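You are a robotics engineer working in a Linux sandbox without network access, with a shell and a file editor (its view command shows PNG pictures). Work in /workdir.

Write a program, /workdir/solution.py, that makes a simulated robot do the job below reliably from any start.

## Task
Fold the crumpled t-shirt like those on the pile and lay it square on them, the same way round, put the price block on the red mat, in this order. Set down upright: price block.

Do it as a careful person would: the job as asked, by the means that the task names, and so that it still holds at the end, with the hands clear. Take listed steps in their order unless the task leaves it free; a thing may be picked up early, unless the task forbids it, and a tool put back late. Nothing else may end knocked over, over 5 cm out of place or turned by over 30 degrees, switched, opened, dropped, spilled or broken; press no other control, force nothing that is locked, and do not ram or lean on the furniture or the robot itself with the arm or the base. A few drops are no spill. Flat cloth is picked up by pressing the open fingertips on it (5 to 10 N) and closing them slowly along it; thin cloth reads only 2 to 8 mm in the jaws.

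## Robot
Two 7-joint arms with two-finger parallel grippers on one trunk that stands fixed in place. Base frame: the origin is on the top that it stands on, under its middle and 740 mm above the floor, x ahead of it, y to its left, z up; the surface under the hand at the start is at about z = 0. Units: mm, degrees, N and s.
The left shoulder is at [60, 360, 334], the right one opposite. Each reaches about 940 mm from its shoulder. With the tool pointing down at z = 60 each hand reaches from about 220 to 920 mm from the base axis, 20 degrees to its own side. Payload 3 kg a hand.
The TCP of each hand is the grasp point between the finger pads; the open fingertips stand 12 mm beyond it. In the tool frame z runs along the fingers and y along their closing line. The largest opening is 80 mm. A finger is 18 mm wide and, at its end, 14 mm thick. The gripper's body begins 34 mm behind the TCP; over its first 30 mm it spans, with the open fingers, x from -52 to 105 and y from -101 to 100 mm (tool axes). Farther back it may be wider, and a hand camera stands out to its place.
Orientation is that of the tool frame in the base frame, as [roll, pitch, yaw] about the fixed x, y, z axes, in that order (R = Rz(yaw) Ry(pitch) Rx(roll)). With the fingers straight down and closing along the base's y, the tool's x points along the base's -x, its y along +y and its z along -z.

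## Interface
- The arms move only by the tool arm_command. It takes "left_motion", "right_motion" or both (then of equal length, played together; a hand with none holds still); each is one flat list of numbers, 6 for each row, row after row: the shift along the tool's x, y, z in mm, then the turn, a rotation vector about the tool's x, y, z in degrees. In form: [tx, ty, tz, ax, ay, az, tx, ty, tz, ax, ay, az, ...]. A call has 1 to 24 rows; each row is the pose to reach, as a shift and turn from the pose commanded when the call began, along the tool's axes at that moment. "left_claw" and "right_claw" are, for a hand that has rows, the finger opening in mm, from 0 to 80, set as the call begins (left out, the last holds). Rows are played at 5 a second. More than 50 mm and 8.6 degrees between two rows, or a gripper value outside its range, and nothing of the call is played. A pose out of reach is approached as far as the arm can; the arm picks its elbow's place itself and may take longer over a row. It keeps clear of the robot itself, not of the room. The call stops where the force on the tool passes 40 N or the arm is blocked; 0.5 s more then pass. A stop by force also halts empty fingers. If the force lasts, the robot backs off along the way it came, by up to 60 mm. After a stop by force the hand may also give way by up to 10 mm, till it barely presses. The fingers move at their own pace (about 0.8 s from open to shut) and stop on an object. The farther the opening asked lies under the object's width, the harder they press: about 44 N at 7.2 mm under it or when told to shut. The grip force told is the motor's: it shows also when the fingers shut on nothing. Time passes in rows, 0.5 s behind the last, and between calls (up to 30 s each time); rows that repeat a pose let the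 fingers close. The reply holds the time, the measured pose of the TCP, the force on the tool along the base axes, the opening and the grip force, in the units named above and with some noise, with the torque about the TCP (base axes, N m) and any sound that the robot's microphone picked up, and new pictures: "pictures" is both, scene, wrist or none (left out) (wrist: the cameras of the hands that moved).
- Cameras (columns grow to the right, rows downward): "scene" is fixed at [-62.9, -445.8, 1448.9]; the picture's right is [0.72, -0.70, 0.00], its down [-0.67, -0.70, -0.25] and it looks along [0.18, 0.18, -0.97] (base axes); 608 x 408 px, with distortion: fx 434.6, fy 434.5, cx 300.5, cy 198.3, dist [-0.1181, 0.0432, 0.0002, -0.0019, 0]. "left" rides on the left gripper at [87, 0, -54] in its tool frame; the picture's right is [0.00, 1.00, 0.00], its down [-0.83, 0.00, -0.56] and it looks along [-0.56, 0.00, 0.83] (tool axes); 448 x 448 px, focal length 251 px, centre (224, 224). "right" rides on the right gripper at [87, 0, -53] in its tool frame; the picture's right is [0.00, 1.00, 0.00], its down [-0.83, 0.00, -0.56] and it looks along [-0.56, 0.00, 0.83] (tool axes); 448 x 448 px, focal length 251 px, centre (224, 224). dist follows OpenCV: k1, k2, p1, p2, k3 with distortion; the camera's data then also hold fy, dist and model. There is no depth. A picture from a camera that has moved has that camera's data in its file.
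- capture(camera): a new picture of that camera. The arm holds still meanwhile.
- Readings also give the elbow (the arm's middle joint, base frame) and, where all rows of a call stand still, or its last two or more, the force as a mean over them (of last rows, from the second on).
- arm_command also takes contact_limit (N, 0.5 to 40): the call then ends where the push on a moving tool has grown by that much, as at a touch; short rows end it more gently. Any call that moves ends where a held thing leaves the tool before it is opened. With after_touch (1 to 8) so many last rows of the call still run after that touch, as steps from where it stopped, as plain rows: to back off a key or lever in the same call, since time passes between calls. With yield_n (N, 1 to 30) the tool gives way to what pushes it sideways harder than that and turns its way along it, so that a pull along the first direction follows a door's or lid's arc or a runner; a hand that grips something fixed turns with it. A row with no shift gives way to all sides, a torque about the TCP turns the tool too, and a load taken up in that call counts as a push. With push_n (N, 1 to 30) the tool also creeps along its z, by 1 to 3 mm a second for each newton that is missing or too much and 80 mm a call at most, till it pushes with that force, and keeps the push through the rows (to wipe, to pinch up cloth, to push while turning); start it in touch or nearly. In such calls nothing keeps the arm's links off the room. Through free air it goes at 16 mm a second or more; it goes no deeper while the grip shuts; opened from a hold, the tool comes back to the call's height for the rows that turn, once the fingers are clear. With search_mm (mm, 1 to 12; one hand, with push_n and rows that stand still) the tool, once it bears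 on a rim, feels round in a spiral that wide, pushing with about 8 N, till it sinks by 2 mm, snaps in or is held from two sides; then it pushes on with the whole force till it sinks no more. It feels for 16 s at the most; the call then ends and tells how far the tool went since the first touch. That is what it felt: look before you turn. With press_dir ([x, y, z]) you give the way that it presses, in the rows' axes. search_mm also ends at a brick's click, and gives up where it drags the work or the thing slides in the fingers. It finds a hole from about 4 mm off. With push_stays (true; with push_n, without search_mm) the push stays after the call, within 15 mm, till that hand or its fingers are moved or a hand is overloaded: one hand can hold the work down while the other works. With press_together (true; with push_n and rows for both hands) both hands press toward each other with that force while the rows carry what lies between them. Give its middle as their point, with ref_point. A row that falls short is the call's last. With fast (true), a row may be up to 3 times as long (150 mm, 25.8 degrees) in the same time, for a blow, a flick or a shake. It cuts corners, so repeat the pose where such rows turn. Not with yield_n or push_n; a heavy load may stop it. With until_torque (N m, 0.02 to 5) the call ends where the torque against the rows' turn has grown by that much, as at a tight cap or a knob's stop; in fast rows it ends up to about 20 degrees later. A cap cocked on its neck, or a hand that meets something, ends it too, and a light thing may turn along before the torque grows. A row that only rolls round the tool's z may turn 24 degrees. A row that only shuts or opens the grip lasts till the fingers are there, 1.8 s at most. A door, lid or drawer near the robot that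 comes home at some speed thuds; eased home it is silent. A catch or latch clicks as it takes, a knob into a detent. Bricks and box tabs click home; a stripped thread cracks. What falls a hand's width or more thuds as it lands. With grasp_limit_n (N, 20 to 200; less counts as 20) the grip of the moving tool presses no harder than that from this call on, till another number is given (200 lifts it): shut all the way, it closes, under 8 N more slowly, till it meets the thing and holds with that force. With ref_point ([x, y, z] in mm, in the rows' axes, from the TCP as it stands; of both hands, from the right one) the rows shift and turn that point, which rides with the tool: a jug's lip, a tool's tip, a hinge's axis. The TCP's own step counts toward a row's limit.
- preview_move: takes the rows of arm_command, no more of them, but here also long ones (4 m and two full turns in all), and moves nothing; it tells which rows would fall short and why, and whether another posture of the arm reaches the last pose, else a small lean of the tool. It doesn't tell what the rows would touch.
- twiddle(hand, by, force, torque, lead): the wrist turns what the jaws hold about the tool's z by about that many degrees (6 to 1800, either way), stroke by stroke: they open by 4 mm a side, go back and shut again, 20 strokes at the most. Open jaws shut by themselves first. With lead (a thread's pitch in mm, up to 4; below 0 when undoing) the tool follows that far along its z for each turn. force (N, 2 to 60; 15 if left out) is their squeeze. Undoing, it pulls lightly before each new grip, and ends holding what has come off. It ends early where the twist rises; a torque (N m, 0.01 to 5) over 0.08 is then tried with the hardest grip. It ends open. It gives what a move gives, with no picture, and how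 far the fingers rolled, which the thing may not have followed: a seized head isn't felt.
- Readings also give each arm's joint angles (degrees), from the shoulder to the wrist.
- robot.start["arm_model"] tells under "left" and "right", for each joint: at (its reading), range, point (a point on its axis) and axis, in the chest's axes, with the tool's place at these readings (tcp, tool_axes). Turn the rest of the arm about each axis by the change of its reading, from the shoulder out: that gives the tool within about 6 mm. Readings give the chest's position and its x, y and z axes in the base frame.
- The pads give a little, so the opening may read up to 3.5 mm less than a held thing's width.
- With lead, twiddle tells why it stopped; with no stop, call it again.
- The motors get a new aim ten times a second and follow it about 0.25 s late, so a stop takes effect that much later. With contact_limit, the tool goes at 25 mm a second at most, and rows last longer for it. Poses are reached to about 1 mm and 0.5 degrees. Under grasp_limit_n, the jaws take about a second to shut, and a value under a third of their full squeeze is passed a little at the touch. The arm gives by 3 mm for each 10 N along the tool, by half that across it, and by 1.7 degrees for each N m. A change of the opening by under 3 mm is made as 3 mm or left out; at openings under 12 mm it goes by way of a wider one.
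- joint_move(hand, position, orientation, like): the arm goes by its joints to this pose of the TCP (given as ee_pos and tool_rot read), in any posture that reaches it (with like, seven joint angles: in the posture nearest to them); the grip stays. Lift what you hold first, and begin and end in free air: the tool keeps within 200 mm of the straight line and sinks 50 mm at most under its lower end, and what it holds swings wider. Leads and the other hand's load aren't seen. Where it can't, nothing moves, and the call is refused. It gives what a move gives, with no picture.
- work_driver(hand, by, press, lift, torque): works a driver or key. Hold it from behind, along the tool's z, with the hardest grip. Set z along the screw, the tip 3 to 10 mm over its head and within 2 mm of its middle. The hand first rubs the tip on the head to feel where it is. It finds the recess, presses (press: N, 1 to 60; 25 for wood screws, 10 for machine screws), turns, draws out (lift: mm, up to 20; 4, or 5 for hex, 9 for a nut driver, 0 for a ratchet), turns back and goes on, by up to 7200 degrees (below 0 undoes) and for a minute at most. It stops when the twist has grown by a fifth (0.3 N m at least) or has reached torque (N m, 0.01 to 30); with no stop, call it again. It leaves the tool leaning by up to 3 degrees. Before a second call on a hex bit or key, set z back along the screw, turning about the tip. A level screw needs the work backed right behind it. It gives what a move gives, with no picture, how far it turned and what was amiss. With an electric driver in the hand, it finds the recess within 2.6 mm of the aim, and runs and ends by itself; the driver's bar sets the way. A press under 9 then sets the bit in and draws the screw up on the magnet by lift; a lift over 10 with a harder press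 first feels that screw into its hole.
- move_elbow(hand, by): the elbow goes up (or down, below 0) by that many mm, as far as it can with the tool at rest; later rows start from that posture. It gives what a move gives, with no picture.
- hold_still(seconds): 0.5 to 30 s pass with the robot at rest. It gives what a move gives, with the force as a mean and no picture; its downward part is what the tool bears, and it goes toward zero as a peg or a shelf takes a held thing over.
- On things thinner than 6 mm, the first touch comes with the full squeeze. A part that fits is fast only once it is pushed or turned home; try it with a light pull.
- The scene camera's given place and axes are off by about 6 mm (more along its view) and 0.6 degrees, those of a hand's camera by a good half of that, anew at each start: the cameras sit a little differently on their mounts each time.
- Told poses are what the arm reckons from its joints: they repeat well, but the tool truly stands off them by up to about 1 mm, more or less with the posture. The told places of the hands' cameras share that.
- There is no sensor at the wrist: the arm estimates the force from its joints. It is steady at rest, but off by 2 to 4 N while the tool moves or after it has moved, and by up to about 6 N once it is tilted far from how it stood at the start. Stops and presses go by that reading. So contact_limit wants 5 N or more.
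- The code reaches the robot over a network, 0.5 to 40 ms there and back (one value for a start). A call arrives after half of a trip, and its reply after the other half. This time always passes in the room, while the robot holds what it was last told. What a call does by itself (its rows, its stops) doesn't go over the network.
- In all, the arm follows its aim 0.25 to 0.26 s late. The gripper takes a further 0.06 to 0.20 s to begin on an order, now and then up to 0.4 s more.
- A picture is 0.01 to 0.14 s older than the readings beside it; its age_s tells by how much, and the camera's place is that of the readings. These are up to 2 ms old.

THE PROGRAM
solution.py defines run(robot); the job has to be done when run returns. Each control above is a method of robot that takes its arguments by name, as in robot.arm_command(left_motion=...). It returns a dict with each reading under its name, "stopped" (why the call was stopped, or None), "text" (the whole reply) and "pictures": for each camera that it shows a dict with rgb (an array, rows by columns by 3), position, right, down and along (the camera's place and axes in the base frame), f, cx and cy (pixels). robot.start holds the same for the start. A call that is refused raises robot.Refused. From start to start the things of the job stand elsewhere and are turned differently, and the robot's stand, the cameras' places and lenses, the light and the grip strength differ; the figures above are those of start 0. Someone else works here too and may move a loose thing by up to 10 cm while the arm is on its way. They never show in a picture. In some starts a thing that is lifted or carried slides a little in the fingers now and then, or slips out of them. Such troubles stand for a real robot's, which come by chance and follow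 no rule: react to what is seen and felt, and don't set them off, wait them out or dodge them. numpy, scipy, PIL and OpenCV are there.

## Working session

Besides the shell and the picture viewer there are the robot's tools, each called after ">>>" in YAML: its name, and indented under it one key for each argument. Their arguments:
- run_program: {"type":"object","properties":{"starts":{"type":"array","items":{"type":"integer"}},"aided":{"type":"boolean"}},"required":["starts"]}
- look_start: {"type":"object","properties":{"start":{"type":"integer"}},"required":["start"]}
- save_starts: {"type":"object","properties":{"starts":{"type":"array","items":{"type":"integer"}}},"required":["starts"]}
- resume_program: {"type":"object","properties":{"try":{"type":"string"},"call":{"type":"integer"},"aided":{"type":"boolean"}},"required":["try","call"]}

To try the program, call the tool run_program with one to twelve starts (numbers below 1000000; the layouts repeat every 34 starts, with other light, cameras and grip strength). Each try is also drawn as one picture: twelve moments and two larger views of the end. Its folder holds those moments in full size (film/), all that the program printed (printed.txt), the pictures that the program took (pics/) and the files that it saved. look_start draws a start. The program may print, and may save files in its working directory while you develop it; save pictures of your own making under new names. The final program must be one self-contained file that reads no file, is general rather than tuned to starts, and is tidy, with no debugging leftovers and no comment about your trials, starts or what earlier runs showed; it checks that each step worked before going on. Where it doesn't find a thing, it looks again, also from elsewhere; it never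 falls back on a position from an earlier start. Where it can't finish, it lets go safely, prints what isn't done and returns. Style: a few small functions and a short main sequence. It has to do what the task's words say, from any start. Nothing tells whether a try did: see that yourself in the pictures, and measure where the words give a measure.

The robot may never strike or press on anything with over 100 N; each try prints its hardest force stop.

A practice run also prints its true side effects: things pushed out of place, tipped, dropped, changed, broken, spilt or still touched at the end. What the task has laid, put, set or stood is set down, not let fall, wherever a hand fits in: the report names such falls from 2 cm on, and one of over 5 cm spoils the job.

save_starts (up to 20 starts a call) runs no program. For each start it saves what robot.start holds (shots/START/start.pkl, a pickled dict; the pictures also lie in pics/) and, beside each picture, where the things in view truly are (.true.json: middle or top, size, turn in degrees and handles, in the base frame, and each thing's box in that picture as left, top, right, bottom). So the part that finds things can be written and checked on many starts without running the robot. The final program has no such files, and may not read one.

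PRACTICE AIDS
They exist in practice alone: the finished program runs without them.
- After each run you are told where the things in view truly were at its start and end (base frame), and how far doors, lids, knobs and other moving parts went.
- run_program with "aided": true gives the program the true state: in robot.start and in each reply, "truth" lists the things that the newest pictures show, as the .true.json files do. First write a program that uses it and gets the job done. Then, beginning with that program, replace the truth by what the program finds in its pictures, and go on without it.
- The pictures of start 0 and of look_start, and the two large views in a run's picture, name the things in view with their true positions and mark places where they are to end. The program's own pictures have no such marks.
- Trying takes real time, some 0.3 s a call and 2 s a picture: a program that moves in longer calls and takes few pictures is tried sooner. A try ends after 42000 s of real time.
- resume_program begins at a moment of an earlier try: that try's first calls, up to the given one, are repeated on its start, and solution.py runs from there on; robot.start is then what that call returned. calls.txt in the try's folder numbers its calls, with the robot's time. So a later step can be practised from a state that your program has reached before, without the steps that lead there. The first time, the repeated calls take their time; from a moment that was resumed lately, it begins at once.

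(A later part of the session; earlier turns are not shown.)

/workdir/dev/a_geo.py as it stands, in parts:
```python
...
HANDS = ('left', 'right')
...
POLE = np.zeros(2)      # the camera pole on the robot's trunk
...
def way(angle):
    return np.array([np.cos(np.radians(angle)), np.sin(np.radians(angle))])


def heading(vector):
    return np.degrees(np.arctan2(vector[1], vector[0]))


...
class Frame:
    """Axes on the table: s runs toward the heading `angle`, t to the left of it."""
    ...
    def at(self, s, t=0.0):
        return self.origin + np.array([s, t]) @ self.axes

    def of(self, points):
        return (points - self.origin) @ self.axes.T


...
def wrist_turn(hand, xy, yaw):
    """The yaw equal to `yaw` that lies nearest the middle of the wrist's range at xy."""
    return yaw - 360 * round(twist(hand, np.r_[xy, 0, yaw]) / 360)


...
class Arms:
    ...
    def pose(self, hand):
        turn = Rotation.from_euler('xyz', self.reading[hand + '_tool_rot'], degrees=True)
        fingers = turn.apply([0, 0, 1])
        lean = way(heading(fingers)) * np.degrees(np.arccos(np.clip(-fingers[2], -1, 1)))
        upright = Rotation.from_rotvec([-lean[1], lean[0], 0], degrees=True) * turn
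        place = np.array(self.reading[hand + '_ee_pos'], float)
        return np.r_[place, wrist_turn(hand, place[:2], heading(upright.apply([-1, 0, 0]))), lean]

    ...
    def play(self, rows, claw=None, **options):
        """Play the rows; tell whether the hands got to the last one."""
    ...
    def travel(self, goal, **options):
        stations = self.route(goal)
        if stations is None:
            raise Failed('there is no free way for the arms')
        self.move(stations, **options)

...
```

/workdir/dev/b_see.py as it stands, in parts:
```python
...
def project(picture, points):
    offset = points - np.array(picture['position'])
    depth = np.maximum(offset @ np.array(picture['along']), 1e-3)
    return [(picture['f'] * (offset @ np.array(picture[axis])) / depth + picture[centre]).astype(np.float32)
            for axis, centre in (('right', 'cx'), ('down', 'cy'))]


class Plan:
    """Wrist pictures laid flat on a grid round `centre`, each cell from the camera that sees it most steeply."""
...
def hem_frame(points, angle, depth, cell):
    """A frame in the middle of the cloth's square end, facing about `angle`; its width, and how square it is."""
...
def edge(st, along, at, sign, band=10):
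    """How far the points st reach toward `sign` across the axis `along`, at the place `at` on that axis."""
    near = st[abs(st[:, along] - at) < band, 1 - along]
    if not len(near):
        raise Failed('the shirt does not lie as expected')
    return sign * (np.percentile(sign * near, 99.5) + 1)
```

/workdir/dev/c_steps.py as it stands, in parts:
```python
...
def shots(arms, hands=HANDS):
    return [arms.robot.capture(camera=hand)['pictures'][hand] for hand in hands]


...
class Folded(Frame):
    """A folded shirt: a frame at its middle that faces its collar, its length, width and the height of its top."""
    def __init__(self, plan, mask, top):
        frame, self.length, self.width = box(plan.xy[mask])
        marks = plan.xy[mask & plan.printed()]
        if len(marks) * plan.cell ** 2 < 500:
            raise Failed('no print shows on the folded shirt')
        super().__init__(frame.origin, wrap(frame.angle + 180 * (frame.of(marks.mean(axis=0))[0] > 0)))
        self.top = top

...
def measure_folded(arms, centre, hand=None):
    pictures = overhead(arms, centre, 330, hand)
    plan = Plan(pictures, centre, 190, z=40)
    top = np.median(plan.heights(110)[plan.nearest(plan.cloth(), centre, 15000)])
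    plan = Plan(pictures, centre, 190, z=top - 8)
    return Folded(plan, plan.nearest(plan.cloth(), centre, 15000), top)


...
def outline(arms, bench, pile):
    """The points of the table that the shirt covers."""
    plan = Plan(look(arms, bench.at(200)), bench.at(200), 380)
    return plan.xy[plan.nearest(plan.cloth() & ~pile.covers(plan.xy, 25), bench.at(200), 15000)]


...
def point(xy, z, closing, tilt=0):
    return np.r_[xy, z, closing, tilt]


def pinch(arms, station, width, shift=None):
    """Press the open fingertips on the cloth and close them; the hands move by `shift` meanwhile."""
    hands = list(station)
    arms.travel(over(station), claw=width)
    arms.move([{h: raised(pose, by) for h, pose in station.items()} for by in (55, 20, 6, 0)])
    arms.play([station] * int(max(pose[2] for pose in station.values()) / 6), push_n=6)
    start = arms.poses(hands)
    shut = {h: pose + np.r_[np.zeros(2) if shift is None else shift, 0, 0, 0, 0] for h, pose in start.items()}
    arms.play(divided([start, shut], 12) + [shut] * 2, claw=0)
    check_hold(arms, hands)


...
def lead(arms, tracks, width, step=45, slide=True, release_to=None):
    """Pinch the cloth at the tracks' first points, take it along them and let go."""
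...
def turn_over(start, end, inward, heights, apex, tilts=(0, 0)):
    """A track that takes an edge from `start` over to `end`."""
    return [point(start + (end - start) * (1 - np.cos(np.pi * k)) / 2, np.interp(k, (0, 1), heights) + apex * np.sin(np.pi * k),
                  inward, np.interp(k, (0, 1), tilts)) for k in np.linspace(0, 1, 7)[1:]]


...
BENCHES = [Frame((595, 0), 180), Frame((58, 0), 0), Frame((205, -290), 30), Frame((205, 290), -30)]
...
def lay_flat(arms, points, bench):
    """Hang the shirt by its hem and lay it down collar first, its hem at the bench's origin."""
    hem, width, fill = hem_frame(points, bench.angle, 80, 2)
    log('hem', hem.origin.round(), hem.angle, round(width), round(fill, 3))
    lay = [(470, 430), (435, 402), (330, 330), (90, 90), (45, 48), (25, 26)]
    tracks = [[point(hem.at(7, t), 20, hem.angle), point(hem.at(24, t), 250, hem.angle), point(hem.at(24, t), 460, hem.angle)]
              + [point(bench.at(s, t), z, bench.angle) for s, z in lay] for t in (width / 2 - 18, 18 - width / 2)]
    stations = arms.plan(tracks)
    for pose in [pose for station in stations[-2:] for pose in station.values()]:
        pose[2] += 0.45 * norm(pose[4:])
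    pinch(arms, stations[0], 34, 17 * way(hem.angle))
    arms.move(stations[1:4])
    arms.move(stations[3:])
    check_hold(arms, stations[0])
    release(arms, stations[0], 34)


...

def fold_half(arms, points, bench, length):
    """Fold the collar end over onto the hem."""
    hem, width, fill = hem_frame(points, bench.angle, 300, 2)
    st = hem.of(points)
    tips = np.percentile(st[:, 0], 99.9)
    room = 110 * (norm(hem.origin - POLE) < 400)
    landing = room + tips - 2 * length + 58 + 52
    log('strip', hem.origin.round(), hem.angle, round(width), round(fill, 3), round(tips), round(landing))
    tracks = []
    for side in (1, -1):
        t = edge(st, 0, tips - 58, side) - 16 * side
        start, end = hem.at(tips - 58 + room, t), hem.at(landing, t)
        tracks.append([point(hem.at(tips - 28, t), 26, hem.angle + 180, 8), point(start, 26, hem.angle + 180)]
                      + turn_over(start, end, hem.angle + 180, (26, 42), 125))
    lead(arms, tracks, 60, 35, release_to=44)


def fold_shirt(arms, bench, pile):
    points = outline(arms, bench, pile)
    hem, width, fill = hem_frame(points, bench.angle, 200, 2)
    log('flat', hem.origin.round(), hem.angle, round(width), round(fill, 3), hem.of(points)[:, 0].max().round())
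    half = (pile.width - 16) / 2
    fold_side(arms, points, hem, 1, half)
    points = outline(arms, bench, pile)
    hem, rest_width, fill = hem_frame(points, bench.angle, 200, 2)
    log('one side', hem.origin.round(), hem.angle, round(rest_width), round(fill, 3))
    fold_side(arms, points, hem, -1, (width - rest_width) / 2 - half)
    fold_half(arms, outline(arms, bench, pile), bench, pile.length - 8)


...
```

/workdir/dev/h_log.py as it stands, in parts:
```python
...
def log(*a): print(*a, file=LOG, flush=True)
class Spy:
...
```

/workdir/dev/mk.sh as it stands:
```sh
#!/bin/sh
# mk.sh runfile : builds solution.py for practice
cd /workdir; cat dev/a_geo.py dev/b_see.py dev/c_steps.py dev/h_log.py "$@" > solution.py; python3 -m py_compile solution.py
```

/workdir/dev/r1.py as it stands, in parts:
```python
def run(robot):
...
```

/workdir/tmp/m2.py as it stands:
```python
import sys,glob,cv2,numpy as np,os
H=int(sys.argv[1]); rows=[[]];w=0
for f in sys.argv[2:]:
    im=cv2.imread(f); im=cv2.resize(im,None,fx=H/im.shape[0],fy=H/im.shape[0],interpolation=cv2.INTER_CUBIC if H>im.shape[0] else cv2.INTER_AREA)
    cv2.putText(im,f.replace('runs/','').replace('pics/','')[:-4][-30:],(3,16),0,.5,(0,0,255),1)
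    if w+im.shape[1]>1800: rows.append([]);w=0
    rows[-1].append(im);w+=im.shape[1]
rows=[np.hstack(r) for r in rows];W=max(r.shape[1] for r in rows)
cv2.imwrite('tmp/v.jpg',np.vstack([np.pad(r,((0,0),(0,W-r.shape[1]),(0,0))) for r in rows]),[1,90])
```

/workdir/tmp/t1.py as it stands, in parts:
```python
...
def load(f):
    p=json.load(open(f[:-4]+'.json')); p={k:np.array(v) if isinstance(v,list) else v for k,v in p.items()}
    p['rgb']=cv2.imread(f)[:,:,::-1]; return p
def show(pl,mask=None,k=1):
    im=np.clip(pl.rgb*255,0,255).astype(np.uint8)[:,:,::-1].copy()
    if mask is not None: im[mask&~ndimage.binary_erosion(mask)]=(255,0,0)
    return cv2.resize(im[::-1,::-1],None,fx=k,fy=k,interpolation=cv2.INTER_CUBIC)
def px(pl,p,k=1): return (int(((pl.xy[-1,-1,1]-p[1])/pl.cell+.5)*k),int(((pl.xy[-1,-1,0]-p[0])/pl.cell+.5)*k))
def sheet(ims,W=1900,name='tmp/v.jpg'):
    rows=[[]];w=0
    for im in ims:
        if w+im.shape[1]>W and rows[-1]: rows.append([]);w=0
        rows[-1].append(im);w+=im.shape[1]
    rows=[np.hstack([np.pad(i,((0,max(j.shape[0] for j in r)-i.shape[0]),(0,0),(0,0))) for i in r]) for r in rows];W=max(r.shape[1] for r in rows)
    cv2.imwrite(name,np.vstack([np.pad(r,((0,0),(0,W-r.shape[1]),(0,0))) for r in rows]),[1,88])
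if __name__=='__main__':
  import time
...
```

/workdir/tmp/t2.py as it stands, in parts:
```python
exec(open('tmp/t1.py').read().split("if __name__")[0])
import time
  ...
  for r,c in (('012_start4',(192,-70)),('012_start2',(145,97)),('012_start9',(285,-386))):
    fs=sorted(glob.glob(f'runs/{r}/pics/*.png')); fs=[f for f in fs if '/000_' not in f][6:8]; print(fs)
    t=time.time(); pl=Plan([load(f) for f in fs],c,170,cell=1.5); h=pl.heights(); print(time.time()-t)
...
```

```bash
cd /workdir; cut -c1-230 runs/013_start14/log.txt | tail -n +10; ls runs/013_start14/pics/*.png | tr '\n' ' ' | sed 's#runs/013_start14/pics/##g'
```

```text
14 shot right [([[138, -74, 2], [182, -155, 2], [217, -176, 1], [146, -7, 1]], [305.0, -83.0, 2.0], 0.2, 73.0)]
pile [ 352. -544.] -16.6 223x184 top 34 heap [205. -81.] bench [595.   0.] 180.0 {'yellow t-shirt': ([204.0, -81.0, 28.0], None), 'price block': ([116.0, -693.0, 17.0], 145.0), 'red mat': (None, -90.0), 'folded yellow t-shirt1': (
16 arm 12  t=19.1 real=53  l[330 640 480] F[ 0  0 -1] o59.9 r[ 250 -107  289] F[1 1 0] o59.9
17 shot right [([[138, -74, 2], [182, -155, 2], [217, -176, 1], [146, -7, 1]], [305.0, -83.0, 2.0], 0.2, 73.0)]
19 arm 4  t=20.5 real=56  l[331 640 480] F[ 0  0 -2] o59.9 r[223 -32 291] F[ 1  0 -1] o59.9
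20 shot right [([[138, -74, 2], [182, -155, 2], [217, -176, 1], [146, -7, 1]], [305.0, -83.0, 2.0], 0.2, 73.0)]
23 arm 23  t=25.9 real=65  l[204 -81 130] F[0 0 0] o79.9 r[ 333 -640  478] F[ 1  1 -1] o79.9
24 arm 4  t=27.2 real=77  l[205 -82  31] F[0 2 4] o79.9 r[ 333 -640  479] F[ 1  2 -1] o79.9
25 arm 1  t=29.6 real=137  l[205 -82  31] F[0 0 6] o20.8 r[ 333 -640  479] F[ 1  1 -1] o79.9
26 arm 6  t=31.3 real=182  l[387  -6  36] F[-2  0  0] o19.7 r[ 333 -640  479] F[ 1  2 -1] o79.9
27 arm 5  t=33.4 real=222  l[386  -6 136] F[ 0  0 -3] o79.9 r[ 333 -640  479] F[ 1  2 -1] o79.9
29 arm 21  t=38.9 real=238  l[334 639 480] F[ 1 -1 -4] o79.9 r[431 -30 291] F[-1  0 -1] o79.9
30 shot right [([[335, 30, 2], [340, -66, 1], [351, -95, 1], [365, 94, 2]], [464.0, -68.0, 2.0], 0.2, 69.0)]
32 arm 4  t=41.0 real=242  l[330 640 480] F[ 1 -1 -3] o79.9 r[402  44 290] F[ 1  0 -1] o79.9
33 shot right [([[335, 30, 2], [340, -66, 1], [351, -95, 1], [365, 94, 2]], [464.0, -68.0, 2.0], 0.2, 69.0)]
34 preview left hand would fall short: row 3 (row 3: the arm would meet the other arm; short by 115.0 mm and 8.0 degrees; no clear posture reaches the last pose from here) | right hand would fall short: row 3 (row
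35 preview left hand would fall short: row 6, 9, 10, 11, 12, 13, 14 (row 6: the arm would meet the other arm; short by 180.0 mm and 17.0 degrees; no clear posture reaches the last pose from here) | right hand woul
38 arm 18  t=45.8 real=266  l[340 109 122] F[0 1 0] o59.9 r[ 342 -100  120] F[ 0  2 -1] o59.9
39 arm 5  t=47.3 real=285  l[340 110  20] F[-1  0  0] o59.9 r[ 341 -101   20] F[ 0  0 -1] o59.9
40 arm 3 push_n t=48.4 real=302  l[340 110  15] F[0 0 3] o59.9 r[ 342 -100   15] F[1 1 1] o59.9
41 arm 3  t=50.1 real=330  l[340 109  15] F[1 1 4] o2.7 r[ 342 -100   15] F[1 1 2] o3.0
42 arm 14  t=53.4 real=371  l[471 235 330] F[-1  0  0] o2.4 r[ 469 -234  331] F[ 0  1 -1] o3.0
43 arm 6 contact_limit t=55.7 real=393 stopped in row 5 (left hand): the force on the tool changed by as much l[470 269 329] F[-1 -3  0] o2.4 r[ 469 -268  330] F[ 0  4 -1] o3.0
44 arm 11  t=58.9 real=427  l[280 222  59] F[ 0  0 -1] o2.4 r[ 281 -223   60] F[ 0  1 -2] o3.0
45 arm 5  t=61.3 real=444  l[279 222 160] F[ 0  0 -2] o60.2 r[ 281 -222  160] F[ 1  0 -1] o59.9
47 arm 8  t=63.4 real=448  l[396 149 401] F[-1  2 -1] o60.2 r[ 394 -149  400] F[ 0  0 -1] o59.9
48 shot left [([[449, 174, 2], [447, -143, 2], [293, -227, 1], [289, 236, 7]], [276.0, 0.0, 6.0], 0.53, 36.0)]
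49 shot right [([[449, 174, 2], [447, -143, 2], [293, -227, 1], [289, 236, 7]], [276.0, 0.0, 6.0], 0.53, 36.0)]
hem [458.  10.] 179.0 318 0.968
52 arm 8  t=66.6 real=454  l[455 151 119] F[0 0 0] o34.3 r[ 450 -132  119] F[2 0 0] o34.0
53 arm 4  t=67.9 real=462  l[454 152  20] F[-1  0  0] o34.3 r[ 448 -130   21] F[ 0  1 -1] o34.0
54 arm 3 push_n t=69.0 real=475  l[454 151  15] F[-1  0  3] o34.3 r[ 450 -130   14] F[-1 -1 10] o34.3
55 arm 4  t=70.3 real=491  l[438 151  15] F[2 1 1] o1.9 r[ 434 -131   15] F[2 1 4] o2.2
56 arm 18  t=75.6 real=555  l[126 141 429] F[ 0  1 -2] o1.9 r[ 124 -141  428] F[ 0 -1 -1] o1.9
57 arm 16  t=80.0 real=607  l[570 144  27] F[-1  1 -1] o1.9 r[ 570 -143   25] F[ 0  1 -1] o1.9
58 arm 5  t=82.1 real=619  l[570 144 128] F[-1  0 -1] o33.8 r[ 569 -143  126] F[ 0  1 -2] o34.0
60 arm 10  t=84.6 real=624  l[396 149 400] F[ 3  0 -1] o33.8 r[ 395 -151  400] F[ 1  0 -1] o34.0
61 shot left [([[576, 161, 4], [574, -158, 10], [271, -175, 1], [255, 171, 7]], [155.0, -10.0, 2.0], 0.93, 31.0)]
62 shot right [([[576, 161, 4], [574, -158, 10], [271, -175, 1], [255, 171, 7]], [155.0, -10.0, 2.0], 0.93, 31.0)]
flat [581.  -4.] 180.0 324 0.993 436.0
  grip 42 139 84
  grip 350 169 84
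65 arm 16  t=88.8 real=633  l[ 230 -189  118] F[1 2 1] o36.7 r[ 539 -161  121] F[-1  0  0] o37.0
66 arm 4  t=90.1 real=643  l[ 232 -191   22] F[0 1 2] o36.7 r[ 539 -161   22] F[ 1  1 -1] o37.0
67 arm 3 push_n t=91.2 real=657  l[ 231 -191   19] F[0 1 2] o36.7 r[ 540 -161   15] F[0 0 4] o36.7
68 arm 4  t=92.5 real=677  l[ 231 -173   19] F[ 0 -2  1] o4.1 r[ 539 -144   15] F[-2 -1  3] o2.4
69 arm 12  t=95.4 real=722  l[231 -16  28] F[0 0 0] o4.1 r[538 -45  26] F[ 0  0 -1] o2.4
70 arm 5  t=97.3 real=745  l[232 -16 128] F[ 0 -1 -2] o30.0 r[539 -46 125] F[ 0  1 -2] o30.5
72 arm 16  t=101.1 real=751  l[396 149 400] F[-1 -1 -1] o30.0 r[ 396 -149  401] F[ 0  0 -2] o30.5
73 shot left [([[576, 161, 4], [562, -36, 18], [269, -26, 12], [255, 171, 7]], [156.0, -12.0, 2.0], 0.72, 40.0)]
74 shot right [([[576, 161, 4], [562, -36, 18], [269, -26, 12], [255, 171, 7]], [156.0, -12.0, 2.0], 0.72, 40.0)]
one side [583.  31.] 180.5 255 0.986
  grip 42 -102 -50
  grip 314 -147 -50
77 arm 15  t=107.7 real=765  l[542 153 122] F[0 0 0] o36.2 r[265 194 122] F[ 1  0 -1] o36.5
78 arm 5  t=109.2 real=776  l[539 150  21] F[1 0 0] o36.2 r[269 194  21] F[0 0 0] o36.5
79 arm 3 push_n t=110.3 real=792  l[542 151  15] F[0 1 2] o35.9 r[268 193  17] F[2 0 7] o36.7
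80 arm 4  t=111.7 real=817  l[541 133  15] F[0 3 2] o2.4 r[267 176  17] F[0 2 7] o3.0
81 arm 12  t=114.6 real=859  l[541  39  26] F[ 0  0 -2] o2.4 r[270  -9  25] F[0 2 0] o3.0
82 arm 5  t=116.3 real=885  l[542  40 126] F[ 0  0 -2] o30.2 r[270  -9 124] F[ 1  1 -1] o30.0
84 arm 12  t=119.6 real=893  l[396 150 400] F[ 1  0 -2] o30.2 r[ 396 -150  400] F[ 0  1 -1] o30.0
85 shot left [([[571, 31, 12], [563, -30, 18], [270, -37, 13], [271, 20, 17]], [158.0, -13.0, 2.0], 0.5, 37.0)]
86 shot right [([[571, 31, 12], [563, -30, 18], [270, -37, 13], [271, 20, 17]], [158.0, -13.0, 2.0], 0.5, 37.0)]
strip [584.   0.] 181.0 181 0.966 430 111
89 arm 10  t=123.1 real=903  l[180  67 126] F[-1  0 -1] o60.2 r[184 -72 126] F[ 0  1 -1] o59.9
90 arm 6  t=126.6 real=917  l[181  66  25] F[0 0 1] o60.2 r[183 -72  25] F[ 0  0 -1] o59.9
91 arm 4 push_n t=127.9 real=935  l[180  67  21] F[0 0 1] o60.2 r[183 -72  18] F[0 1 0] o59.9
92 arm 5  t=130.3 real=978  l[210  68  22] F[0 0 1] o4.9 r[213 -71  19] F[0 1 2] o7.3
93 arm 13  t=133.7 real=1046  l[472  71  41] F[0 0 1] o4.9 r[474 -66  42] F[ 0  1 -1] o7.0
94 arm 5  t=135.7 real=1079  l[472  71 141] F[-1  0 -3] o43.7 r[474 -67 141] F[ 0  1 -1] o44.0
96 arm 8  t=138.6 real=1099  l[395 149 400] F[ 2  0 -1] o43.7 r[ 396 -150  400] F[ 1  1 -1] o44.0
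97 shot left [([[572, 30, 12], [563, -28, 18], [477, -39, 12], [484, 33, 15]], [456.0, -11.0, 36.0], 0.25, 70.0)]
98 shot right [([[572, 30, 12], [563, -28, 18], [477, -39, 12], [484, 33, 15]], [456.0, -11.0, 36.0], 0.25, 70.0)]
100 arm 13  t=142.6 real=1106  l[331 639 481] F[ 0  0 -2] o43.7 r[526 -30 330] F[-1  0 -1] o44.0
101 shot right [([[572, 30, 12], [563, -28, 18], [477, -39, 12], [484, 33, 15]], [456.0, -11.0, 36.0], 0.25, 70.0)]
103 arm 4  t=144.7 real=1111  l[329 641 481] F[ 1  0 -2] o43.7 r[498  48 330] F[ 0  0 -1] o44.0
104 shot right [([[572, 30, 12], [563, -28, 18], [477, -39, 12], [484, 33, 15]], [456.0, -11.0, 36.0], 0.25, 70.0)]
packet [474.   2.] 0.0 208x180 top 28
107 arm 8  t=147.8 real=1118  l[329 640 480] F[ 0  1 -2] o59.7 r[475 -70 142] F[-1  1 -2] o59.9
108 arm 4  t=149.1 real=1128  l[329 640 480] F[ 0  1 -2] o59.7 r[473 -70  41] F[0 0 0] o59.9
109 arm 7 push_n t=151.0 real=1157  l[329 640 480] F[ 0  1 -2] o59.7 r[474 -68  28] F[0 1 0] o59.9
110 arm 5  t=152.5 real=1185  l[329 640 480] F[ 0  1 -2] o59.7 r[474 -38  28] F[0 0 3] o6.8
111 arm 23  t=157.8 real=1284  l[329 640 479] F[ 0  1 -2] o59.7 r[ 342 -584   64] F[0 3 1] o7.0
112 arm 5  t=160.1 real=1322  l[330 640 479] F[-1  1 -3] o59.7 r[ 342 -584  164] F[ 1  1 -2] o59.7
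114 arm 8  t=162.2 real=1329  l[330 640 480] F[-1  1 -3] o59.7 r[ 347 -598  330] F[ 0  1 -1] o59.7
115 shot right [([[407, -304, 13], [446, -348, 18], [418, -458, 51], [387, -463, 57]], [336.0, -536.0, 73.0], 0.33, 114.0)]
117 arm 4  t=163.8 real=1332  l[330 640 480] F[-1  1 -2] o59.7 r[ 405 -538  330] F[-1  0 -1] o59.7
118 shot right [([[407, -304, 13], [446, -348, 18], [418, -458, 51], [387, -463, 57]], [336.0, -536.0, 73.0], 0.33, 114.0)]
120 arm 12  t=167.0 real=1337  l[330 640 480] F[-1  0 -2] o59.7 r[  82 -733  199] F[1 1 0] o59.7
121 shot right [([[407, -304, 13], [446, -348, 18], [418, -458, 51], [387, -463, 57]], [336.0, -536.0, 73.0], 0.33, 114.0)]
123 arm 4  t=168.5 real=1341  l[330 640 480] F[-1  0 -2] o59.7 r[ 161 -720  200] F[-1  1 -1] o59.7
124 shot right [([[407, -304, 13], [446, -348, 18], [418, -458, 51], [387, -463, 57]], [336.0, -536.0, 73.0], 0.33, 114.0)]
000_left.png 000_right.png 000_scene.png 004_left.png 005_right.png 008_left.png 009_right.png 013_right.png 016_right.png 020_right.png 023_right.png 036_right.png 039_right.png 057_left.png 058_right.png 074_left.png 075_right.png 089_left.png 090_right.png 103_left.png 104_right.png 118_left.png 119_right.png 122_right.png 125_right.png 138_right.png 141_right.png 145_right.png 148_right.png 
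```

```bash
cd /workdir; cat > tmp/looks.py <<'E'
# looks.py run... : every pair of pictures laid flat
exec(open('tmp/t1.py').read().split("if __name__")[0])
ims=[]; skip=int(sys.argv[1]); K=float(sys.argv[2])
for r in sys.argv[3:]:
    fs=[f for f in sorted(glob.glob(f'runs/{r}/pics/*.png')) if '/000_' not in f and 'scene' not in f]
    for a,b in list(zip(fs[::2],fs[1::2]))[skip:]:
        P=[load(a),load(b)]; two=a[-8:]!=b[-8:]
        c=np.mean([p['position'][:2] for p in P],0)
        if not two: c=c+35*way(heading(P[0]['down']))
        half=290 if two else 190
        pl=Plan(P,c,half,cell=half/150/K,z=4 if two else 30); im=show(pl)
        for x in range(-100,800,100):
            for y in range(-900,1000,100): cv2.circle(im,px(pl,(x,y)),1,(0,0,255),-1)
        cv2.putText(im,'%s %s (%d,%d)'%(r[:3]+r[9:],a.split('/')[-1][:3],*c),(4,14),0,.45,(255,255,255),1); ims.append(im)
sheet(ims,1920)
E
python3 tmp/looks.py 4 1.55 013_start14 013_start29 013_start5
```

```text
(no output)
```

View /workdir/tmp/v.jpg

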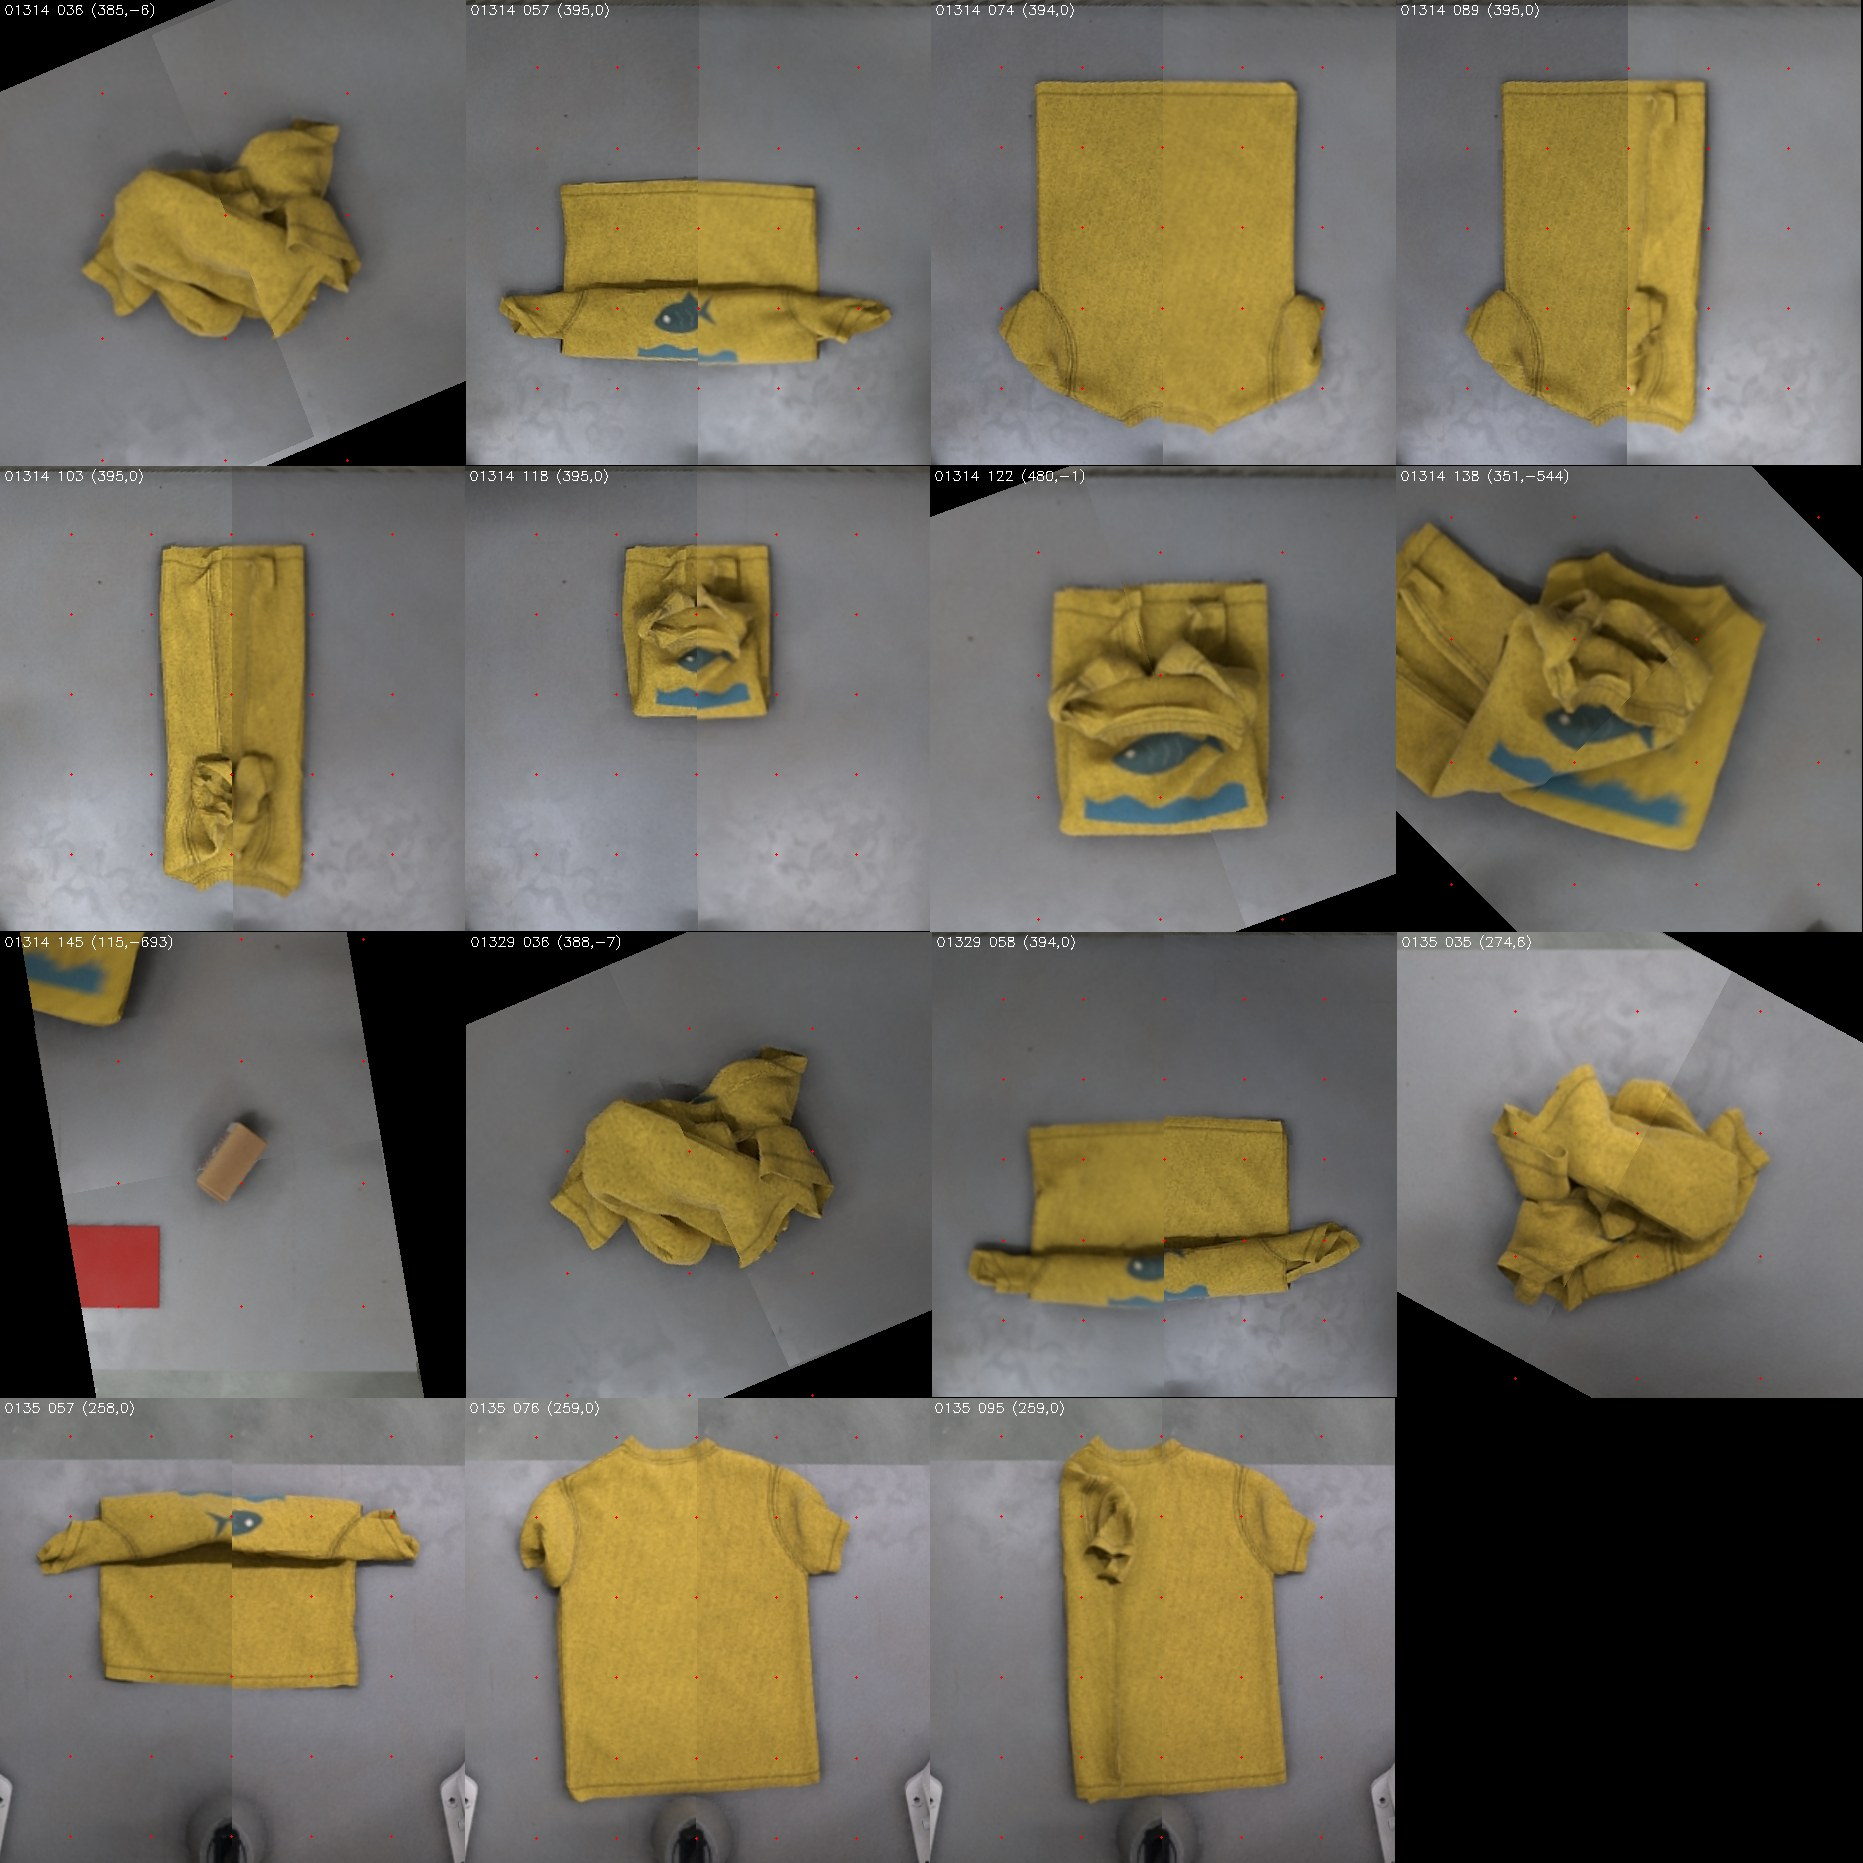

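```bash
cd /workdir; cut -c1-230 runs/013_start29/log.txt | tail -n 9; cut -c1-260 runs/013_start5/log.txt | tail -n 32; python3 tmp/m2.py 640 runs/013_start14/pics/103_left.png runs/013_start14/pics/118_left.png runs/013_start14/pics/122_right.png
```

```text
45 arm 5  t=60.5 real=467  l[278 225 162] F[1 0 0] o60.5 r[ 282 -224  160] F[ 0  0 -3] o59.8
47 arm 8  t=63.4 real=472  l[395 150 400] F[0 0 0] o60.5 r[ 394 -150  399] F[ 1  1 -2] o59.8
48 shot left [([[438, 168, 2], [437, -138, 3], [287, -226, 1], [249, 229, 7]], [293.0, -10.0, 6.0], 0.53, 39.0)]
49 shot right [([[438, 168, 2], [437, -138, 3], [287, -226, 1], [249, 229, 7]], [293.0, -10.0, 6.0], 0.53, 39.0)]
hem [450.   8.] 183.5 321 0.962
52 arm 8  t=67.2 real=481  l[433 151 120] F[1 0 1] o34.6 r[ 453 -134  122] F[0 0 1] o33.8
53 arm 5  t=68.7 real=489  l[435 150  20] F[-1  0  1] o34.6 r[ 451 -135   20] F[0 1 0] o33.8
54 arm 3 push_n t=69.8 real=505  l[435 150  16] F[0 0 2] o34.6 r[ 452 -134   16] F[0 0 4] o33.8
55 arm 4  t=71.1 real=524  l[417 150  16] F[1 0 1] o2.2 r[ 435 -135   16] F[2 0 2] o0.0
56 arm 3 push_n t=66.2 real=564  l[200 149  16] F[-1 -2  8] o34.2 r[ 191 -140   17] F[-1 -2  2] o33.5
57 arm 4  t=67.5 real=582  l[216 148  17] F[ 2 -1  4] o2.0 r[ 208 -141   18] F[-2 -2 -1] o1.4
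58 arm 19  t=72.1 real=640  l[530 146 426] F[ 4 -2  0] o2.0 r[ 528 -142  429] F[ 0 -2  0] o1.4
59 arm 17  t=76.0 real=695  l[ 82 141  45] F[ 1 -2  0] o2.0 r[  82 -145   43] F[-2 -3  2] o1.4
60 arm 5  t=78.0 real=713  l[ 83 140 146] F[ 2 -1  2] o34.0 r[  83 -145  143] F[-1 -4  1] o34.4
62 arm 10  t=80.6 real=719  l[259 149 400] F[-1  0  0] o34.0 r[ 260 -150  400] F[-1 -2  0] o34.4
63 shot left [([[74, -158, 2], [54, 150, 11], [349, 197, 1], [374, -178, 11]], [483.0, 27.0, -1.0], 0.92, 39.0)]
64 shot right [([[74, -158, 2], [54, 150, 11], [349, 197, 1], [374, -178, 11]], [483.0, 27.0, -1.0], 0.92, 39.0)]
flat [57.  4.] 3.5 316 0.992 447.0
  grip 42 133 85
  grip 326 170 85
65 preview right hand would fall short: row 5 (row 5: the arm would meet the robot's body; short by 56.0 mm and 0.0 degrees; another posture of the arm reaches the last pose)
66 preview right hand would fall short: row 7 (row 7: the arm would meet the robot's body; short by 56.0 mm and 0.0 degrees; another posture of the arm reaches the last pose)
67 preview right hand would fall short: row 5 (row 5: the arm would meet the robot's body; short by 56.0 mm and 0.0 degrees; another posture of the arm reaches the last pose)
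68 preview right hand would fall short: row 7 (row 7: the arm would meet the robot's body; short by 56.0 mm and 0.0 degrees; another posture of the arm reaches the last pose)
71 arm 16  t=85.5 real=736  l[371 213 121] F[0 0 0] o37.0 r[ 89 157 119] F[ 0 -2  1] o34.4
72 arm 5  t=87.1 real=747  l[371 211  21] F[ 2  0 -1] o37.0 r[ 90 157  21] F[0 0 0] o34.4
73 arm 3 push_n t=88.2 real=762  l[371 212  16] F[2 0 4] o37.0 r[ 90 157  15] F[ 1 -1  2] o34.5
74 arm 4  t=89.5 real=784  l[372 195  16] F[1 2 3] o2.3 r[ 91 139  15] F[-1 -1  3] o2.0
75 arm 12  t=92.5 real=827  l[382  36  25] F[ 1 -1  0] o2.3 r[96 57 27] F[ 1 -3  2] o2.0
76 arm 5  t=94.5 real=850  l[381  37 126] F[ 0 -1 -1] o30.2 r[ 96  57 127] F[ 1 -2  0] o30.0
78 arm 16  t=98.3 real=858  l[258 150 400] F[ 0  0 -1] o30.2 r[ 260 -151  400] F[-1 -1 -1] o30.0
79 shot left [([[75, -160, 2], [65, 50, 18], [356, 50, 27], [374, -177, 12]], [482.0, 28.0, 0.0], 0.76, 37.0)]
80 shot right [([[75, -160, 2], [65, 50, 18], [356, 50, 27], [374, -177, 12]], [482.0, 28.0, 0.0], 0.76, 37.0)]
one side [ 56. -26.] 5.0 266 0.988
  grip 42 -107 -60
  grip 320 -167 -60
81 preview left hand would fall short: row 2, 3, 9 (row 2: the arm would meet the other arm; short by 41.0 mm and 9.0 degrees; another posture of the arm reaches the last pose)
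83 preview left hand would fall short: row 2, 3 (row 2: the arm would meet the other arm; short by 41.0 mm and 9.0 degrees; another posture of the arm reaches the last pose)
85 arm 24  t=104.2 real=876  l[342   9 290] F[ 1 -1  0] o36.3 r[ 418 -268  288] F[-1 -3  0] o36.0
86 arm 8  t=106.5 real=881  l[249 -76 220] F[2 0 0] o36.3 r[ 407 -223  209] F[ 0 -2  0] o36.0
     ['left hand out of reach, approached as far as the arm can: row 4 (row 4: the arm would meet the other arm; short by 22.0 mm and 0.0 degrees)']
```

View /workdir/tmp/v.jpg

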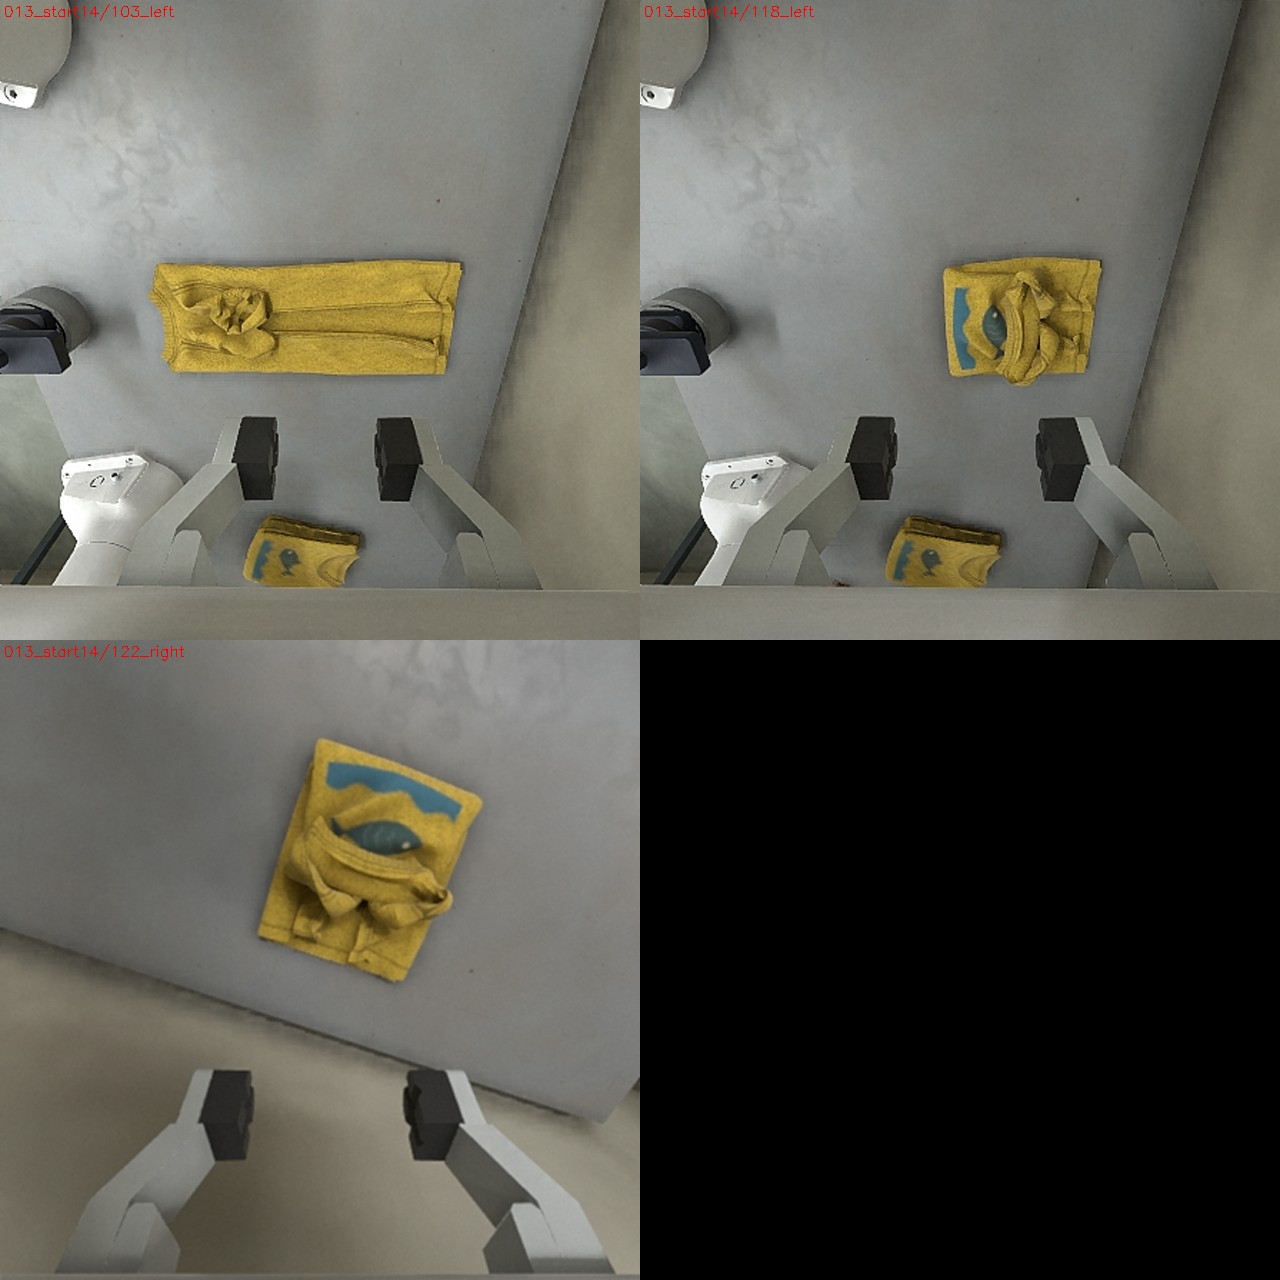

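```bash
cd /workdir; cat > tmp/t3.py <<'E'
exec(open('tmp/t1.py').read().split("if __name__")[0])
ims=[]
for n in (29,14,5,4,2,9):
  for h in HANDS:
    im=cv2.imread(f'shots/{n}/pics/000_{h}.png')[275:395,80:370]
    im=cv2.resize(im,None,fx=3,fy=3,interpolation=cv2.INTER_CUBIC)
    for u in (224-100,224+100): im[::4,(u-80)*3]=(0,0,255)
    for v in (295,340): im[(v-275)*3,::4]=(0,0,255)
    cv2.putText(im,f'{n} {h}',(350,20),0,.6,(0,255,255),2); ims.append(im)
sheet(ims)
print(open('shots/29/pics/000_left.json').read()); print(open('shots/14/pics/000_left.json').read())
E
python3 tmp/t3.py
```

```text
{"position": [469.3, -13.8, 355.3], "right": [-0.0004, 1.0, 0.0006], "down": [0.8278, 0.0001, 0.5609], "along": [0.5609, 0.0008, -0.8278], "f": 250.8, "cx": 224.0, "cy": 224.0, "age_s": 0.045}
{"position": [466.1, -87.3, 389.1], "right": [0.0011, 1.0, -0.0021], "down": [0.8266, 0.0003, 0.5628], "along": [0.5628, -0.0023, -0.8266], "f": 250.8, "cx": 224.0, "cy": 224.0, "age_s": 0.036}
```

View /workdir/tmp/v.jpg

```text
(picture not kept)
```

```bash
cd /workdir; sed -n '98,106p' runs/013_start14/calls.txt | cut -c1-120; python3 - <<'E'
s=open('dev/c_steps.py').read()
s=s.replace("arms.play([station] * int(max(pose[2] for pose in station.values()) / 6), push_n=6)","arms.play([station] * int(max(pose[2] for pose in station.values()) / 3.5), push_n=8)")
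a=s.index("def fold_half"); b=s.index("def fold_shirt")
s=s[:a]+'''def fold_half(arms, points, bench, length):
    """Fold the collar end over onto the hem, so that the shirt comes out `length` long."""
    hem, width, fill = hem_frame(points, bench.angle, 300, 2)
    st = hem.of(points)
    tips = np.percentile(st[:, 0], 99.9)
    room = 110 * (norm(hem.origin - POLE) < 400)
    tracks = []
    for side in (1, -1):
        t = edge(st, 0, tips - 50, side) - 18 * side
        grip = edge(st, 1, t, 1) - 26
        start, end = hem.at(room + grip, t), hem.at(room + 2 * (tips - length) - 20 - grip, t)
        log('strip', show(hem), round(width), round(fill, 3), round(tips), round(t), round(grip), start.round(), end.round())
        tracks.append([point(hem.at(grip + 20, t), 24, hem.angle + 180, 8), point(start, 24, hem.angle + 180)]
                      + turn_over(start, end, hem.angle + 180, (24, 34), 135))
    lead(arms, tracks, 40, 35, release_to=44)


'''+s[b:]
s=s.replace("bench, pile.length - 8)","bench, pile.length - 4)")
s=s.replace('''    tracks = [[point(hem.at(7, t), 20, hem.angle), point(hem.at(24, t), 250, hem.angle), point(hem.at(24, t), 460, hem.angle)]
              + [point(bench.at(s, t), z, bench.angle) for s, z in lay] for t in (width / 2 - 18, 18 - width / 2)]
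''','''    tracks = []
    for t in (width / 2 - 18, 18 - width / 2):
        grip = edge(hem.of(points), 1, t, -1) + 27
        tracks.append([point(hem.at(s, t), z, hem.angle) for s, z in ((grip - 20, 20), (grip, 250), (grip, 460))]
                      + [point(bench.at(s, t), z, bench.angle) for s, z in lay])
''').replace("pinch(arms, stations[0], 34, 17 * way(hem.angle))","pinch(arms, stations[0], 40, 20 * way(hem.angle))")
open('dev/c_steps.py','w').write(s)
E
cat > dev/r2.py <<'E'
def fake_pile(x, y, a):
    p = Folded.__new__(Folded); Frame.__init__(p, (x, y), a); p.length, p.width, p.top = 225, 186, 42; return p
def side_view(arms, hand, at, azim, dist=170, z=110):
    """The hand looks at `at` from the side, toward the heading azim."""
    xy = np.array(at, float) - dist * way(azim)
    try:
        arms.travel({hand: np.r_[xy, z, wrist_turn(hand, xy, azim), 22 * way(azim)]}); shots(arms, [hand])
    except Failed as e: log('no side view', e)
def run(robot):
    robot = Spy(robot); arms = Arms(robot)
    pile = fake_pile(352, -546, -16); bench = BENCHES[0]
    points = outline(arms, bench, pile)
    mv = arms.move
    def move(stations, step=45, **kw):
        if len(stations) == 7 and step == 35:
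            shots(arms); mv(stations[:4], step); shots(arms); mv(stations[4:], step); shots(arms)
        else: mv(stations, step, **kw)
    arms.move = move
    fold_half(arms, points, bench, 221)
    arms.move = mv
    packet = measure_folded(arms, np.array([490., 0]), 'right')
    log('packet', show(packet))
    side_view(arms, 'right', packet.at(0, -60), 90)
    side_view(arms, 'left', packet.at(0, 60), -90)
E
dev/mk.sh dev/r2.py
```

```text
98 138.6 s capture
99 138.7 s preview_move
100 142.6 s arm_command
101 142.6 s capture
102 142.6 s preview_move
103 144.7 s arm_command
104 144.7 s capture
105 145.4 s preview_move
106 145.5 s preview_move
```

>>> resume_program:
  try: "013_start14"
  call: 86
  aided: true

```text
start 14: the program crashed; ended at 133 s after 13 calls; force stops 0; side effects: shop shirt is still touched; picture: runs/014_start14/film.png
truly, at the start (base frame, mm): yellow t-shirt middle [204.0, -81.0, 28.0], its own corners (two of the hem, then the upper outer ends) [[138.0, -74.0, 2.0], [182.0, -155.0, 2.0], [217.0, -176.0, 1.0], [146.0, -7.0, 1.0]], the middle of its top edge [305.0, -83.0, 2.0], 20% lying open; price block middle [116.0, -693.0, 17.0], turned 145.0 degrees; red mat top [25.0, -575.0, 3.0], turned -90.0 degrees; folded yellow t-shirt middle [352.0, -546.0, 31.0], turned -106.0 degrees
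truly, at the end (base frame, mm): yellow t-shirt middle [345.0, -3.0, 10.0], its own corners (two of the hem, then the upper outer ends) [[561.0, 26.0, 12.0], [552.0, -34.0, 18.0], [261.0, -37.0, 13.0], [266.0, 21.0, 16.0]], the middle of its top edge [174.0, -4.0, 36.0], 47% lying open; price block middle [116.0, -693.0, 17.0], turned 145.0 degrees
Traceback (most recent call last):
  File "solution.py", line 634, in run
    fold_half(arms, points, bench, 221)
    ~~~~~~~~~^^^^^^^^^^^^^^^^^^^^^^^^^^
  File "solution.py", line 551, in fold_half
    lead(arms, tracks, 40, 35, release_to=44)
    ~~~~^^^^^^^^^^^^^^^^^^^^^^^^^^^^^^^^^^^^^
  File "solution.py", line 440, in lead
    arms.move(stations[1:], step)
    ~~~~~~~~~^^^^^^^^^^^^^^^^^^^^
  File "solution.py", line 631, in move
    shots(arms); mv(stations[:4], step); shots(arms); mv(stations[4:], step); shots(arms)
                 ~~^^^^^^^^^^^^^^^^^^^^
  File "solution.py", line 182, in move
    raise Failed('an arm did not get there: %s' % (self.reading['stopped'] or 'out of reach'))
<run_path>.Failed: an arm did not get there: stopped in row 4 (right hand): the held thing left the tool; the commanded pose is now the measured one
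```

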